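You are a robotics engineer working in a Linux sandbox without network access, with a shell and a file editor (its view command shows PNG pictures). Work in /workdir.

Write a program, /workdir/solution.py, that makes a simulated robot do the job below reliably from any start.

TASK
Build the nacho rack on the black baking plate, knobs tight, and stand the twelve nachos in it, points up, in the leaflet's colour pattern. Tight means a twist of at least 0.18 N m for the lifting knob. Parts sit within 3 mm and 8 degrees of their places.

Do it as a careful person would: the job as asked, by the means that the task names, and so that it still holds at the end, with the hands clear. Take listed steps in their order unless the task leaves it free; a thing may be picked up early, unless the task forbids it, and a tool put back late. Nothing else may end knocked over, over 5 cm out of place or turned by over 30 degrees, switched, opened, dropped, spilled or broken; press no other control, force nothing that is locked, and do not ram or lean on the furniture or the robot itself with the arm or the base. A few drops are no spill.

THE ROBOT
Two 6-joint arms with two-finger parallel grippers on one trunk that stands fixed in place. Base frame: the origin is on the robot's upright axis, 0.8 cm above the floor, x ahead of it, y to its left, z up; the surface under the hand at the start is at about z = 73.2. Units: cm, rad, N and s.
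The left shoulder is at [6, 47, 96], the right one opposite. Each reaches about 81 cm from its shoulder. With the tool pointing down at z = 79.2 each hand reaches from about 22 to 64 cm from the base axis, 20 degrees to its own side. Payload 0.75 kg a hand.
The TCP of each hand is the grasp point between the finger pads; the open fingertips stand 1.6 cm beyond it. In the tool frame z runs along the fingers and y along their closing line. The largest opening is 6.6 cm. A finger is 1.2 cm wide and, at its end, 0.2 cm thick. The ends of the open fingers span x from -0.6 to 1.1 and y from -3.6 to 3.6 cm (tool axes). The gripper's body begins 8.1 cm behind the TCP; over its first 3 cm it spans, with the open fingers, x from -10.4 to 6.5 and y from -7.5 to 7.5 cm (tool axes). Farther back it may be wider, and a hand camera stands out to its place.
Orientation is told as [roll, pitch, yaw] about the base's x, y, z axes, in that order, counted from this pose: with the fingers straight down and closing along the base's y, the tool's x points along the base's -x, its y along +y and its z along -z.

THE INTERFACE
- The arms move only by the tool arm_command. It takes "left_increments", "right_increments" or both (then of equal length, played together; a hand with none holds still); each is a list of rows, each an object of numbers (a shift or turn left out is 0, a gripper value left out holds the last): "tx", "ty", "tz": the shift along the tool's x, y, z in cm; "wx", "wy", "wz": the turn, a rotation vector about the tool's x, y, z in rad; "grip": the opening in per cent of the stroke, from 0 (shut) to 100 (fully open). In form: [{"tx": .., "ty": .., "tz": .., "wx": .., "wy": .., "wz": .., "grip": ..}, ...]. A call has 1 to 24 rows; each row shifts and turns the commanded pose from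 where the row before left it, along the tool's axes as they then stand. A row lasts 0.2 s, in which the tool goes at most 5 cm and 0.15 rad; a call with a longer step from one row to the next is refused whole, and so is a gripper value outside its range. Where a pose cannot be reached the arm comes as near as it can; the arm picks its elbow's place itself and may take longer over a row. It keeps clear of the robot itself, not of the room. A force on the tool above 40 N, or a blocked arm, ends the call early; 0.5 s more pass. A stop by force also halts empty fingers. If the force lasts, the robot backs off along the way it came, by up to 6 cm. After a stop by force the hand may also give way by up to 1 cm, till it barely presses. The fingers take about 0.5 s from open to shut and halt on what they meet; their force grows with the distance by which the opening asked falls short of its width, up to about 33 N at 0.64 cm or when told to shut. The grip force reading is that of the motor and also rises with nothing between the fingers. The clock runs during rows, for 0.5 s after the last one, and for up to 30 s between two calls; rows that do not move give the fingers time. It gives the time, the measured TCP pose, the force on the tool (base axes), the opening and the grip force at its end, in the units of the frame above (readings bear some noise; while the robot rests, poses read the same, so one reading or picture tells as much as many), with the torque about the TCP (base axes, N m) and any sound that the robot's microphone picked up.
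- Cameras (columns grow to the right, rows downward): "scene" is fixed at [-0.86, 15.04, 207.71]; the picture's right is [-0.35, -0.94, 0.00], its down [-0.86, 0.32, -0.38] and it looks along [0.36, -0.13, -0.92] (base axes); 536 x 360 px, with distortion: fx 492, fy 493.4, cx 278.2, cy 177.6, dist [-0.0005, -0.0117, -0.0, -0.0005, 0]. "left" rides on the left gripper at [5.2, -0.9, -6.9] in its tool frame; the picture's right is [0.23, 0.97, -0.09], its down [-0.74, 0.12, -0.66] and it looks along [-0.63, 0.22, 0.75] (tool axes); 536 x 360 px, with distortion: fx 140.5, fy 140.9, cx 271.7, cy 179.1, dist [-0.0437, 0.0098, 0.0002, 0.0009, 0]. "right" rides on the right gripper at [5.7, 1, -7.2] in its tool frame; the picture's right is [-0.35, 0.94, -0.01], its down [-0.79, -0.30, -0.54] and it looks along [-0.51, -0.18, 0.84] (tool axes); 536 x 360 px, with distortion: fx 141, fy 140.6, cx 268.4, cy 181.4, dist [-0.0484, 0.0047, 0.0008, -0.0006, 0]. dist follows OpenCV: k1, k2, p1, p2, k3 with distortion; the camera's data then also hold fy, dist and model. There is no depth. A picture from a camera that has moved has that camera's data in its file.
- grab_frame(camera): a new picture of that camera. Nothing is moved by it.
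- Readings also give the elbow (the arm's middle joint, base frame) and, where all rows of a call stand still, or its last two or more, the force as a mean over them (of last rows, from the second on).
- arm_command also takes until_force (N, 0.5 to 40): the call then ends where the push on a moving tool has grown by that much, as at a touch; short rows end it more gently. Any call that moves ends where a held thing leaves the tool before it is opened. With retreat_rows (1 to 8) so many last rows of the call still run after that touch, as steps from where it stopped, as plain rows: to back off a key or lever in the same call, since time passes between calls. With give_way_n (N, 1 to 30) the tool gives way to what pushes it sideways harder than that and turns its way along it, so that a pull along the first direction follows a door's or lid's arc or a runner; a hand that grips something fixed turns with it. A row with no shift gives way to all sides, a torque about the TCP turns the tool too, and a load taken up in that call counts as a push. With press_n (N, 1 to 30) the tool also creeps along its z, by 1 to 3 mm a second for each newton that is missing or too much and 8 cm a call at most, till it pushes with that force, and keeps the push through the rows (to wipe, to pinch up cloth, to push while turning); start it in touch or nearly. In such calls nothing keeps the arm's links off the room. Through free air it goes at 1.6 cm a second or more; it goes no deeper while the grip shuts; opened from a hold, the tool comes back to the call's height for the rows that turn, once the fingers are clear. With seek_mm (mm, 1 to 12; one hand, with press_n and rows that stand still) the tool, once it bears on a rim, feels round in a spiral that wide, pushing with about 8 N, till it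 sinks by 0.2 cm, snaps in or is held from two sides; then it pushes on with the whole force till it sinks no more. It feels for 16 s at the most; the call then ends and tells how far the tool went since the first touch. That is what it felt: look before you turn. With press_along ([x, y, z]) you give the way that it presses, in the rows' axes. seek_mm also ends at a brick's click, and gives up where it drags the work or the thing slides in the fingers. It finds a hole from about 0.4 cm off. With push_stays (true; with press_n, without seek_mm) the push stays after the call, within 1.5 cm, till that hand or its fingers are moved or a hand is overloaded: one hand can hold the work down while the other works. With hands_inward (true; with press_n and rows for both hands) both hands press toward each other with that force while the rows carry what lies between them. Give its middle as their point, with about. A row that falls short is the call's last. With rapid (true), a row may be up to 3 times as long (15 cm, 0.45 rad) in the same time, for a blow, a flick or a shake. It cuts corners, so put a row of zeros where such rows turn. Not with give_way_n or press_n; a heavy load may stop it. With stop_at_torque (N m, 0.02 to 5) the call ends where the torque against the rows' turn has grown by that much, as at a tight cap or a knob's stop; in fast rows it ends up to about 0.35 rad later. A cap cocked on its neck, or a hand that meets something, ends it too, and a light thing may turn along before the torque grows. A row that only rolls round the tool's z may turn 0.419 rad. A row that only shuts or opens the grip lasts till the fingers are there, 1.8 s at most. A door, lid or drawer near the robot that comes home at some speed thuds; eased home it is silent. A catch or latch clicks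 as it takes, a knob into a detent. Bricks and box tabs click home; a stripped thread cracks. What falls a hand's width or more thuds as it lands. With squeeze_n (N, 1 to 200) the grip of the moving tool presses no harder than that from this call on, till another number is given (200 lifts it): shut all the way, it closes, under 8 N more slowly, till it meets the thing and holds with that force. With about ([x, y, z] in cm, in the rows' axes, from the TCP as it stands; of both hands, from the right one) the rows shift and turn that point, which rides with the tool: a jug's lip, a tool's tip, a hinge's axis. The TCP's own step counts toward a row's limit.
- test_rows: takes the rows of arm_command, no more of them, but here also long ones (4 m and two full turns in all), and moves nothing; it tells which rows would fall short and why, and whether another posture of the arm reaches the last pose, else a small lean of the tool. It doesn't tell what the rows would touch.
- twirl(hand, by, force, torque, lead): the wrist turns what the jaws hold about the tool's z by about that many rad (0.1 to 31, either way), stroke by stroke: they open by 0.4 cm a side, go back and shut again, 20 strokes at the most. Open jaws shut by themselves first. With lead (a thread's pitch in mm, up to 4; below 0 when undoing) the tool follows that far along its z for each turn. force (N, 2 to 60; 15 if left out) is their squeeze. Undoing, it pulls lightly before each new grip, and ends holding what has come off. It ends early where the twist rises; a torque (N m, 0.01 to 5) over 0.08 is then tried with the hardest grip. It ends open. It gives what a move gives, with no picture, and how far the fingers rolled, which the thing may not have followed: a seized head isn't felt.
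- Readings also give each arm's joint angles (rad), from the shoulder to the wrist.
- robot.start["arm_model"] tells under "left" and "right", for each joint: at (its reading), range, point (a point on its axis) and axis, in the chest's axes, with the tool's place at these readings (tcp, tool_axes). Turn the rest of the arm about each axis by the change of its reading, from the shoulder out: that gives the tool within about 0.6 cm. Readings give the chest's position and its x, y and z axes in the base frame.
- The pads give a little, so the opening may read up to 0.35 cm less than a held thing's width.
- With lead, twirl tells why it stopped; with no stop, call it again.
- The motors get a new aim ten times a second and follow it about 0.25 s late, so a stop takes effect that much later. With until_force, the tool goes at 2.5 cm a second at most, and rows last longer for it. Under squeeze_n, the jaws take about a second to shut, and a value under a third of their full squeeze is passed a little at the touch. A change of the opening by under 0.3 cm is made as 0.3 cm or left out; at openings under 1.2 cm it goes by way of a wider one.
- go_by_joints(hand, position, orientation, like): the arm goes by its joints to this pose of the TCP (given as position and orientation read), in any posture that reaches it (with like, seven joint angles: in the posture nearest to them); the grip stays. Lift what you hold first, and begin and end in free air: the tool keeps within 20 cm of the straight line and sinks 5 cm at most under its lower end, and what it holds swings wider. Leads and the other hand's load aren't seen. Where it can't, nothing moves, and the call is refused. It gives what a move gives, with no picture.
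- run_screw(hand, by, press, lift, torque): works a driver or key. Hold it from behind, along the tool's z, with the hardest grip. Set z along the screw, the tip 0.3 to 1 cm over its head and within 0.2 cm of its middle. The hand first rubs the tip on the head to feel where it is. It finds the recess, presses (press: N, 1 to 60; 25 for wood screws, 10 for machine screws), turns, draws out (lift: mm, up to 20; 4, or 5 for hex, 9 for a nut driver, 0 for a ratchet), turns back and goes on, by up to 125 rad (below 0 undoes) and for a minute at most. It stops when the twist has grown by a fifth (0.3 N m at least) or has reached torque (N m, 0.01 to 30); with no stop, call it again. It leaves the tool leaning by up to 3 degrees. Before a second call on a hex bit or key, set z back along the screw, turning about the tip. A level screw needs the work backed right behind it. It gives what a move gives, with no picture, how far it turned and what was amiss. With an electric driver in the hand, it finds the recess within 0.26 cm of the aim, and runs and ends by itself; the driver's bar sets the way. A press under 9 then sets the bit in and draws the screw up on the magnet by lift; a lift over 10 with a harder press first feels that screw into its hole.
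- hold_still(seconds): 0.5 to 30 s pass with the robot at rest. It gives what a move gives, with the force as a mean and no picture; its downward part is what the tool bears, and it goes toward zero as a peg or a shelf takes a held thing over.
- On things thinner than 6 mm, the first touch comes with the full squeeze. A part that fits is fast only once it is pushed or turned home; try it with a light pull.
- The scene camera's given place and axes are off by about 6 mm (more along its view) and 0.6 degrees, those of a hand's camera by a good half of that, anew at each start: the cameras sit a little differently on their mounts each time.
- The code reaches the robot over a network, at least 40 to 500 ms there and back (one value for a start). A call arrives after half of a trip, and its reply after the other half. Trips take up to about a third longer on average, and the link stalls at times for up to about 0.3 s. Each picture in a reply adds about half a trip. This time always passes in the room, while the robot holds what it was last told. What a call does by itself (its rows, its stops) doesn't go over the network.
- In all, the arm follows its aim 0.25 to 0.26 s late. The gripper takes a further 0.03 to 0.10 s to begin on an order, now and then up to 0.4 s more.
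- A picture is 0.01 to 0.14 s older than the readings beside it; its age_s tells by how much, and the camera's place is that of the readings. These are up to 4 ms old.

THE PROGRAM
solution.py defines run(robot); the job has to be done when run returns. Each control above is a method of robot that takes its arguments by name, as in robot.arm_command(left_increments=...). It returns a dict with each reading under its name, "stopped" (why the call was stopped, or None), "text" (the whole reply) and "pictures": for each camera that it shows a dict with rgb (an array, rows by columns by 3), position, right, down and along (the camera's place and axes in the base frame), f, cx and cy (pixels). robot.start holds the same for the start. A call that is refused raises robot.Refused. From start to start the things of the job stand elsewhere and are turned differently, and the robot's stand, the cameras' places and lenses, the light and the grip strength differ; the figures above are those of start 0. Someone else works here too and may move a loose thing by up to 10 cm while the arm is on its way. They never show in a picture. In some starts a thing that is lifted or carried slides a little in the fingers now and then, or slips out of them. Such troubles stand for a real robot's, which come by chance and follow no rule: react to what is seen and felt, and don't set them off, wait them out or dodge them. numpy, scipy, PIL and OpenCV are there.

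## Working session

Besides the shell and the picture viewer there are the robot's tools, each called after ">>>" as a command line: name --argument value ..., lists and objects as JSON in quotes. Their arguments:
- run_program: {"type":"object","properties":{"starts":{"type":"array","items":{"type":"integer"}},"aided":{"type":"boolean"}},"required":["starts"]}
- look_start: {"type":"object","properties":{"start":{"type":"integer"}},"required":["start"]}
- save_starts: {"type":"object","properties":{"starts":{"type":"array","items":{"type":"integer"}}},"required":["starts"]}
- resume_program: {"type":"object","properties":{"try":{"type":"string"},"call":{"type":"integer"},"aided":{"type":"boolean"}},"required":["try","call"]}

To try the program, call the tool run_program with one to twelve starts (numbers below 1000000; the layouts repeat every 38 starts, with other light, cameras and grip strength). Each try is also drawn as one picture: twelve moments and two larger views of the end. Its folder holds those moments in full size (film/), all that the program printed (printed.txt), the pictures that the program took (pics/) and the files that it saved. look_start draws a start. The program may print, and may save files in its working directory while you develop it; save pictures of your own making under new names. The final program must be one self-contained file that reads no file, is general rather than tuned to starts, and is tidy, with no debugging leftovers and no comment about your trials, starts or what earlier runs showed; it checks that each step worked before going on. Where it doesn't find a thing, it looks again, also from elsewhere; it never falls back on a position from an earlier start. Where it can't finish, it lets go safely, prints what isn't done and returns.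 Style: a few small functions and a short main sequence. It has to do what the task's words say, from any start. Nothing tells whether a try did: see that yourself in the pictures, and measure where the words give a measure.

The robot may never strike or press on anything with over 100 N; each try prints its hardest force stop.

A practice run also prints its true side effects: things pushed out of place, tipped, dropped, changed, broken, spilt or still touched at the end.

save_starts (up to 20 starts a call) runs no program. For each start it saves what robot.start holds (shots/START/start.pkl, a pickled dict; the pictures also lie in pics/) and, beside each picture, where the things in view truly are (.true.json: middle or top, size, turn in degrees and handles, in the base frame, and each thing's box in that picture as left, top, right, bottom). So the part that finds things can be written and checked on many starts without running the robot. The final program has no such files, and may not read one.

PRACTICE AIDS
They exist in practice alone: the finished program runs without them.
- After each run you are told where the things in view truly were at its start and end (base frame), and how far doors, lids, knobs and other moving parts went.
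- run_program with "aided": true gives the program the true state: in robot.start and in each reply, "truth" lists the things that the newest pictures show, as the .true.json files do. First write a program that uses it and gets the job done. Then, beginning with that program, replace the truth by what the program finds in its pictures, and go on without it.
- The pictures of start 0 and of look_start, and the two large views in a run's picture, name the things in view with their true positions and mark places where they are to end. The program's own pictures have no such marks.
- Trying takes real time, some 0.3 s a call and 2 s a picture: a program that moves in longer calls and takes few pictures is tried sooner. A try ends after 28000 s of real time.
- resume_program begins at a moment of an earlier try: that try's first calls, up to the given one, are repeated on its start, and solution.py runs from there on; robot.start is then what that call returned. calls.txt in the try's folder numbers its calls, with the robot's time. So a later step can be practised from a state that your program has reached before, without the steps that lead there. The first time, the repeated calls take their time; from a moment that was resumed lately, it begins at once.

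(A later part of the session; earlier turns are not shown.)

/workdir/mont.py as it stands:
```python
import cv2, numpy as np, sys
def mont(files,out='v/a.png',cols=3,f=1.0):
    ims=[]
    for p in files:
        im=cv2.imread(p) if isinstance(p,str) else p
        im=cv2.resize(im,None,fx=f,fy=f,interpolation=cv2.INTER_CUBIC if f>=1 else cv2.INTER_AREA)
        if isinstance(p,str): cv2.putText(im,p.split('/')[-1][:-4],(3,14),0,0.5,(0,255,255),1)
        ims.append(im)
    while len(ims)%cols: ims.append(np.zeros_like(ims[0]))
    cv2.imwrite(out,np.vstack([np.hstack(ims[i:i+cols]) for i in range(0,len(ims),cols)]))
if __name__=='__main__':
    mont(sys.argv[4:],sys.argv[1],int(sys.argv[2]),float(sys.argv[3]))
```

View /workdir/v/a.png

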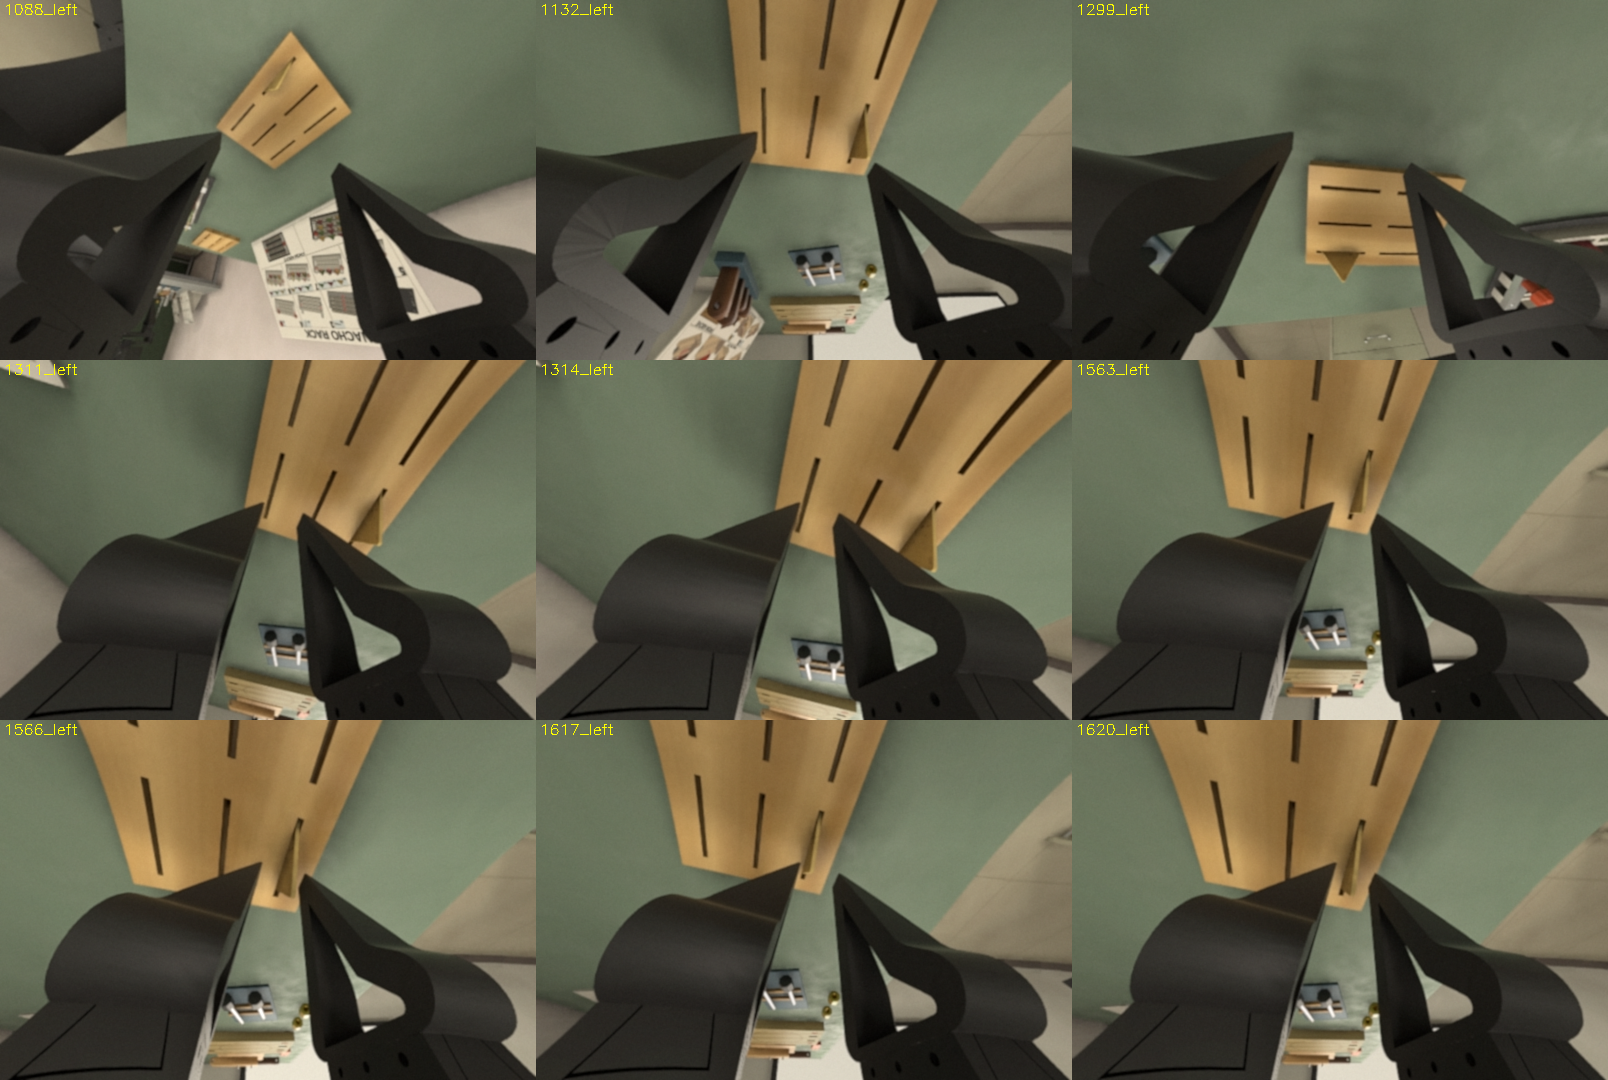

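```bash
cd /workdir && cat src/h_survey.py
```

```text
# ---------------------------------------------------------------- the survey

# Where the left hand looks from: x, y, height over the table, yaw and pitch. The right hand mirrors it.
LOOKOUTS = ((34, 38, 19, -60, 0), (54, 36, 20, -85, 10), (58, 36, 22, 0, 30), (52, 22, 21, -10, 25), (47, 9, 21, -60, 20),
            (40, 10, 20, -10, 15), (27, 6, 20, -70, 0), (28, 14, 20, 0, -5), (28, 22, 20, 70, 0), (31, 38, 20, 10, 0))
MORE_LOOKOUTS = ((44, 45, 16, -30, 10), (50, 30, 16, -130, 0), (44, 16, 16, -120, 10), (32, 6, 16, -130, 15),
                 (28, 22, 16, -90, 0), (32, 38, 16, -140, 10))


def rest_pose(world, arm):
    return downward(34, 36 * arm.side, world.level + 22, -60 * arm.side)


def look_round(world, lookouts):
    views = []
    for arm in world.arms:
        for x, y, height, yaw, pitch in lookouts:
            arm.move(downward(x, y * arm.side, world.level + height, yaw * arm.side, pitch))
            views.append(world.shoot(arm))
        arm.move(rest_pose(world, arm))
    return views


def recheck(world, views):
    """Gives up as lost whatever is no longer where it was. Nachos in the rack are always looked for anew."""
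    for thing in world.things:
        if thing.shape in NACHOS and (thing.parent is world.plate or not thing.found):
            thing.lose()
        elif thing.found and not (thing.fitted or thing.held):
            thing.loosen(world.play(thing) / 4)
            confirm(world, views, thing)


def find_racked_nachos(world, views):
    """Tries the lost nachos in the slots that are meant for their colour."""
    for shape, place in nacho_places(world):
        if world.lost(shape) and not place.sitter(*NACHOS):
            nacho = world.lost(shape)[0]
            nacho.put(world.plate, place.seat, IN_SLOT)
            confirm(world, views, nacho)
            trace("  racked", nacho.found and step_of(inv(place.pose) @ nacho.pose))
            settle(world, nacho)


def settle(world, nacho):
    """Notes it if a nacho stands level, with both of its lower corners in a slot."""
    for place in free_slots(world) if nacho.found and nacho.shape in NACHOS else []:
        corners = apply(shift(z=0.4) @ inv(place.pose) @ nacho.pose, nacho.shape.corners * nacho.size)
        slope = min(abs(nacho.pose[2] @ alike[:, 0]) for alike in nacho.shape.alike)
        if (abs(corners) < (3.4, 0.7, 1.0)).all(1).mean() > 0.6 and slope < 7 * DEG:
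            nacho.fit(place.parent, place.seat)


def inspect_rack(world):
    """Looks closely at the nachos that do not seem to sit right in the rack."""
    for nacho in world.all(*NACHOS):
        if nacho.parent is world.plate and not nacho.fitted:
            nacho.loosen(PLAY_SEATED)
            look_closely(world, nacho.middle)
            trace("INSPECT", nacho.local[:3, 3], nacho.local[2, :3])
            settle(world, nacho)


def lean_of(nacho, views):
    """The lean in its slot at which a nacho's top best fills its outline in the views."""
    inner = [(x * (NACHO_TOP - z), 0, z) for x, z in grid((-0.4, 0, 0.4), np.linspace(2.2, 3.9, 6))]
    halo = [(x * (NACHO_TOP + 1 - z), 0, z) for x, z in grid((-0.575, 0.575), np.linspace(3, 4.8, 4))]
    leans, fill = np.arange(-14, 15) * DEG, 0
    points = np.array([apply(nacho.pose @ turn(x=lean), np.multiply(inner + halo, nacho.size)) for lean in leans])
    for view in views:
        view.enter()
        pixels, sight = view.pixels(points), apply(inv(nacho.pose), view.pose[:3, 3])
        inside, outside = np.split(likeness(view.hues(pixels), COLOURS[nacho.shape], 1.25), [len(inner)], 1)
        weight = view.shows(pixels, view.cover(view.arm.fingers)).all() * norm(sight[::2]) ** 2 / norm(sight) ** 6
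        fill += weight * (inside.mean(1) - 0.8 * outside.mean(1))
    return leans[np.argmax(fill - 1e-12 * abs(leans))]


def find_all(world, views):
    balance(world, views)
    recheck(world, views)
    map_table(world, views)
    boards = world.lost(BOARD)
    find(world, views, PLATE, rest=turn(z=-90 * DEG), colour=world.plate.parts and RACK_COLOUR)
    find(world, views, BOARD)
    map_table(world, views)
    for shape in (RAIL, BAR, KNOB):
        find(world, views, shape)
    if world.plate.found and world.plate.parts:
        find_racked_nachos(world, views)
    for board in boards:
        if board.found:
            find_slotted_nachos(world, views, board)
    for view in views:
        world.see(view)
    world.leaning = [place for shape, place in nacho_places(world)
                     if world.plate.found and place.sitter(shape) and abs(lean_of(place.sitter(shape), views)) > 5.5 * DEG]
    map_table(world, views)
    world.refresh()
    trace("FOUND", [len(world.all(shape)) for shape in COUNTS], world.scale, len(world.leaning))


def survey(world):
    """Looks over the whole table, then closely at what may be a missing part, and once more from elsewhere if need be."""
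    views = []
    for lookouts in (LOOKOUTS, MORE_LOOKOUTS):
        if not views or world.lost(*COUNTS):
            views += look_round(world, lookouts)
            find_all(world, views)
            inspect_rack(world)
            for shapes in KINDRED:
                if world.lost(*shapes) and not world.lost(PLATE, BOARD):
                    find_strays(world, views, shapes)


# ---------------------------------------------------------------- parts that lie anyhow

VOXEL = 0.25
KINDRED = (RAIL, BAR), (KNOB, RED), (GREEN,), (YELLOW,)  # Shapes of much the same colour.


def stray_picture(world, view, shapes):
    """How like some kindred shapes each pixel looks, leaving out the known ones. Yellow is a little greener than wood."""
    hues = view.hues(np.dstack(np.meshgrid(*map(np.arange, view.size))))
    like, greenness = np.max([likeness(hues, COLOURS[shape], 1.15) for shape in shapes], 0), -hues[0] - hues[1]
    for wood in (view.cover([board]) > 0 for board in world.all(BOARD) if YELLOW in shapes):
        greener = greenness - np.median(np.append(greenness[wood & (hues[2] > -0.6)], 0.3))
        like[wood] = (likeness(hues, COLOURS[YELLOW], 1.7) * (abs(greener - 0.27) < 0.15))[wood]
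    return np.float32(like * (cv2.dilate(view.cover(world.all(*shapes)), None) == 0))


def stray_likeness(world, views, shapes, points):
    """How like some kindred shapes points look, as a mean over the views that show them against the open table."""
    total, weights = 0, 0.05
    for view in views:
        view.enter()
        pixels, sight = np.float32(view.pixels(points)), view.pose[:3, 3] - points
        ground = points - sight * (points[..., 2:] - world.level) / sight[..., 2:].clip(1)
        weight = view.shows(pixels, view.cover(view.arm.fingers)) * world.open[cells_of(ground)] * (25 / norm(sight, axis=-1)) ** 4
        total += weight * cv2.remap(stray_picture(world, view, shapes), pixels, None, cv2.INTER_LINEAR)
        weights += weight
    world.refresh()
    return total / weights


def stray_spots(world, views, shapes):
    """Points over the open table, best first, where a colour shows that no known thing accounts for."""
    layers = np.array([apply(world.table.pose @ shift(z=height), CELLS) for height in (0.4, 1.6, 3, 5)])
    scores = np.array([cv2.GaussianBlur(stray_likeness(world, views, shapes, layer), (0, 0), 1.5) for layer in layers])
    scores *= cv2.erode(world.open, np.ones((5, 5)), borderValue=0) & (layers[..., 2] < cv2.dilate(relief(world), np.ones((9, 9))) + 2)
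    while world.lost(*shapes) and scores.max() > 0.12:
        spot = layers[np.unravel_index(scores.argmax(), scores.shape)]
        trace("SPOT", shapes[-1].name, spot, scores.max())
        yield spot
        scores[norm((layers - spot)[..., :2], axis=-1) < shapes[-1].radius + 1] = 0
        for thing in world.all(*shapes):
            scores[thing.distance(layers) < 1.5] = 0


def lookout(world, eye, spot, heights):
    """The cost, the arm and the pose of its tool that are best for a look at a spot from a point."""
    choices = [(np.inf, None, None)]
    for arm, yaw, pitch in itertools.product(world.arms, range(0, 360, 30), (-15, 0, 20, 40)):
        camera = downward(0, 0, 0, yaw, pitch) @ arm.mount
        camera[:3, 3] = eye
        pose, facing = camera @ inv(arm.mount), camera[:3, 2] @ (spot - eye) / norm(spot - eye)
        if facing > 0.72 and not arm.load:
            choices.append((strain(arm, pose, heights, 6.6) + abs(pitch) / 40 - facing - arm.side * spot[1] / 5, arm, pose))
    return min(choices, key=cost_of)


def look_closely(world, spot):
    heights, views = relief(world) + 2, []
    eyes = [apply(side, (8, 0, max(spot[2] + 13, world.level + 17))) + spot * (1, 1, 0) for side in turns(2, 5)]
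    lookouts = [lookout(world, eye, spot, heights) for eye in eyes]
    for arm in world.arms:
        for pose in sorted((pose for _, chosen, pose in lookouts if chosen is arm), key=lambda pose: arm.angles(pose)[5]):
            hop(arm, pose)
            views.append(world.look(arm))
        make_way(world)
    return views


def fit_stray(thing, face, spot, volume):
    """The pose near one of a thing's faces at which it best fills a volume of likeness round a spot."""
    chance, corners = np.random.default_rng(0), thing.shape.corners
    points = chance.uniform(corners.min(0) - 1, corners.max(0) + 1, (6000, 3))
    outside, lying = thing.shape.distance(points), scaled(face, 0) @ shift(*-thing.shape.middle * thing.size)
    inner, halo = (apply(lying, points[chosen][:120] * thing.size) for chosen in (outside < 0, abs(outside - 0.7) < 0.3))
    stride = np.r_[1, 1, 1, np.minimum(1 / thing.shape.radius, (1, 0.3)), 0.3]
    trials = chance.standard_normal((3000, 6)) * stride
    trials[:, 3] = chance.uniform(-90, 90, len(trials)) * DEG
    trials[:, :3] -= Rotation.from_euler("ZYX", trials[:, 3:]).apply(chance.choice(inner, len(trials)))

    def filled(points):
        at = Rotation.from_euler("ZYX", trials[:, 3:]).as_matrix() @ points.T + trials[:, :3, None]
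        index = np.int32(at.swapaxes(1, 2) / VOXEL + np.divide(volume.shape, 2)).clip(0, np.subtract(volume.shape, 1))
        return volume[tuple(index.T)].mean(0)

    for width in np.geomspace(0.7, 0.06, 14):
        unrest = 0.1 * (trials[:, 4:] ** 2).sum(1) + 0.2 * trials[:, 2].clip(-0.7) * (thing.shape is KNOB)
        best = trials[np.argsort(0.4 * filled(halo) - filled(inner) + unrest)[:20]]
        trials = np.vstack([best, np.repeat(best, 25, 0) + chance.standard_normal((500, 6)) * stride * width])
    return shift(*spot + best[0, :3]) @ turn(*Rotation.from_euler("ZYX", best[0, 3:]).as_rotvec()) @ lying


def stray_poses(world, views, shapes, spot):
    """For a lost thing of each shape and for each of its faces, the likeliest pose on the table near a spot."""
    reach = 1.6 * max(shape.radius for shape in shapes) + 1.5
    across, up = (np.arange(-count, count + 1) * VOXEL for count in (int(reach / VOXEL), 18))
    points = spot + np.stack(np.meshgrid(across, across, up, indexing="ij"), -1)
    volume = stray_likeness(world, views, shapes, points.reshape(len(across), -1, 3)).reshape(points.shape[:3]) ** 2
    floor = cv2.erode(relief(world, world.all(RAIL, BAR, KNOB, *NACHOS)), np.ones((7, 7)))
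    volume[points[..., 2] < floor[cells_of(points)] - 0.15] = -0.3
    return [(thing, inv(world.table.pose) @ fit_stray(thing, face, spot, volume))
            for shape in shapes for thing in world.lost(shape)[:1] for face in shape.faces]


def level_out(thing):
    """Takes a thing that is nearly level to be quite so."""
    axis = thing.local[:3, abs(thing.local[2, :3]).argmax()]
    middle, corners = apply(thing.local, thing.shape.middle * thing.size), thing.shape.corners
    level = shift(*middle) @ turn(*np.cross(axis, (0, 0, np.sign(axis[2])))) @ shift(*-middle) @ thing.local
    if norm(apply(level, corners) - apply(thing.local, corners), axis=1).max() < 0.25:
        thing.put(thing.parent, level, spread(0.15, 0.15, 0, 5 / thing.shape.radius))


def place_stray(world, views, shapes, spot):
    """Finds out which lost thing lies near a spot, if any, and how."""
    views, trials = sorted(views, key=lambda view: norm(view.pose[:3, 3] - spot))[:8], []
    for thing, pose in stray_poses(world, views, shapes, spot):
        saved, doubt = world.save(), np.r_[0.3, 0.3, 0.3, 0.15, [0.4 / thing.shape.radius] * 2]
        thing.put(world.table, pose, doubt)
        trials.append((evidence(world, views, thing, 0.55) - 100 * (burial(world, thing) > 0.7), thing, thing.local, doubt / 2))
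        world.restore(saved)
        thing.lose()
    _, thing, pose, doubt = max(trials, key=cost_of)
    thing.put(world.table, pose, doubt)
    level_out(thing)
    confirm(world, views, thing, {RAIL: 0.6, BAR: 0.6, KNOB: 0.48}.get(thing.shape, 0.4))
    if thing.found and sum((nacho.distance(thing.points) < 0.4).mean() > 0.7 for nacho in world.all(*NACHOS)) > 1:
        thing.lose()
    settle(world, thing)
    trace("STRAY", thing.shape.name, thing.found and (thing.middle, thing.pose[2, :3]))


def find_strays(world, views, shapes):
    """Looks closely at the spots where lost things may lie, and adds to the views."""
    for spot in itertools.islice(stray_spots(world, views, shapes), len(world.lost(*shapes)) + 3):
        views += look_closely(world, spot)
        for shape in (shape for shape in shapes if shape not in NACHOS):
            find(world, views, shape)
        if world.lost(*shapes) and all(thing.distance(spot) > 1 for thing in world.all(*shapes)):
            place_stray(world, views, shapes, spot)
        world.refresh()
    map_table(world, views)
    world.refresh()
```

```bash
cd /workdir && python - <<'E'
import cv2
from mont import mont
for j in range(4):
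    ims=[]
    for s in range(1013+3*j,1016+3*j):
        im=cv2.imread(f'runs/046_start{s}/film.png')[600:1000]
        im=cv2.resize(im,None,fx=1.25,fy=1.25,interpolation=cv2.INTER_CUBIC)
        cv2.putText(im,str(s),(30,24),0,0.8,(255,255,255),2); ims.append(im)
    mont(ims,f'v/t{j}.png',1)
E
grep -n "trace\|open(\|pickle\|truth\|imwrite" solution.py; grep -n "^import\|^from" solution.py; for s in $(seq 1013 1024); do cmp solution.py runs/046_start$s/solution.py; done; echo compared
```

```text
7:import collections
8:import functools
9:import itertools
10:import operator
12:import cv2
13:import numpy as np
14:from numpy.linalg import inv, norm
15:from scipy.optimize import linear_sum_assignment
16:from scipy.spatial import ConvexHull, cKDTree
17:from scipy.spatial.transform import Rotation
compared
```

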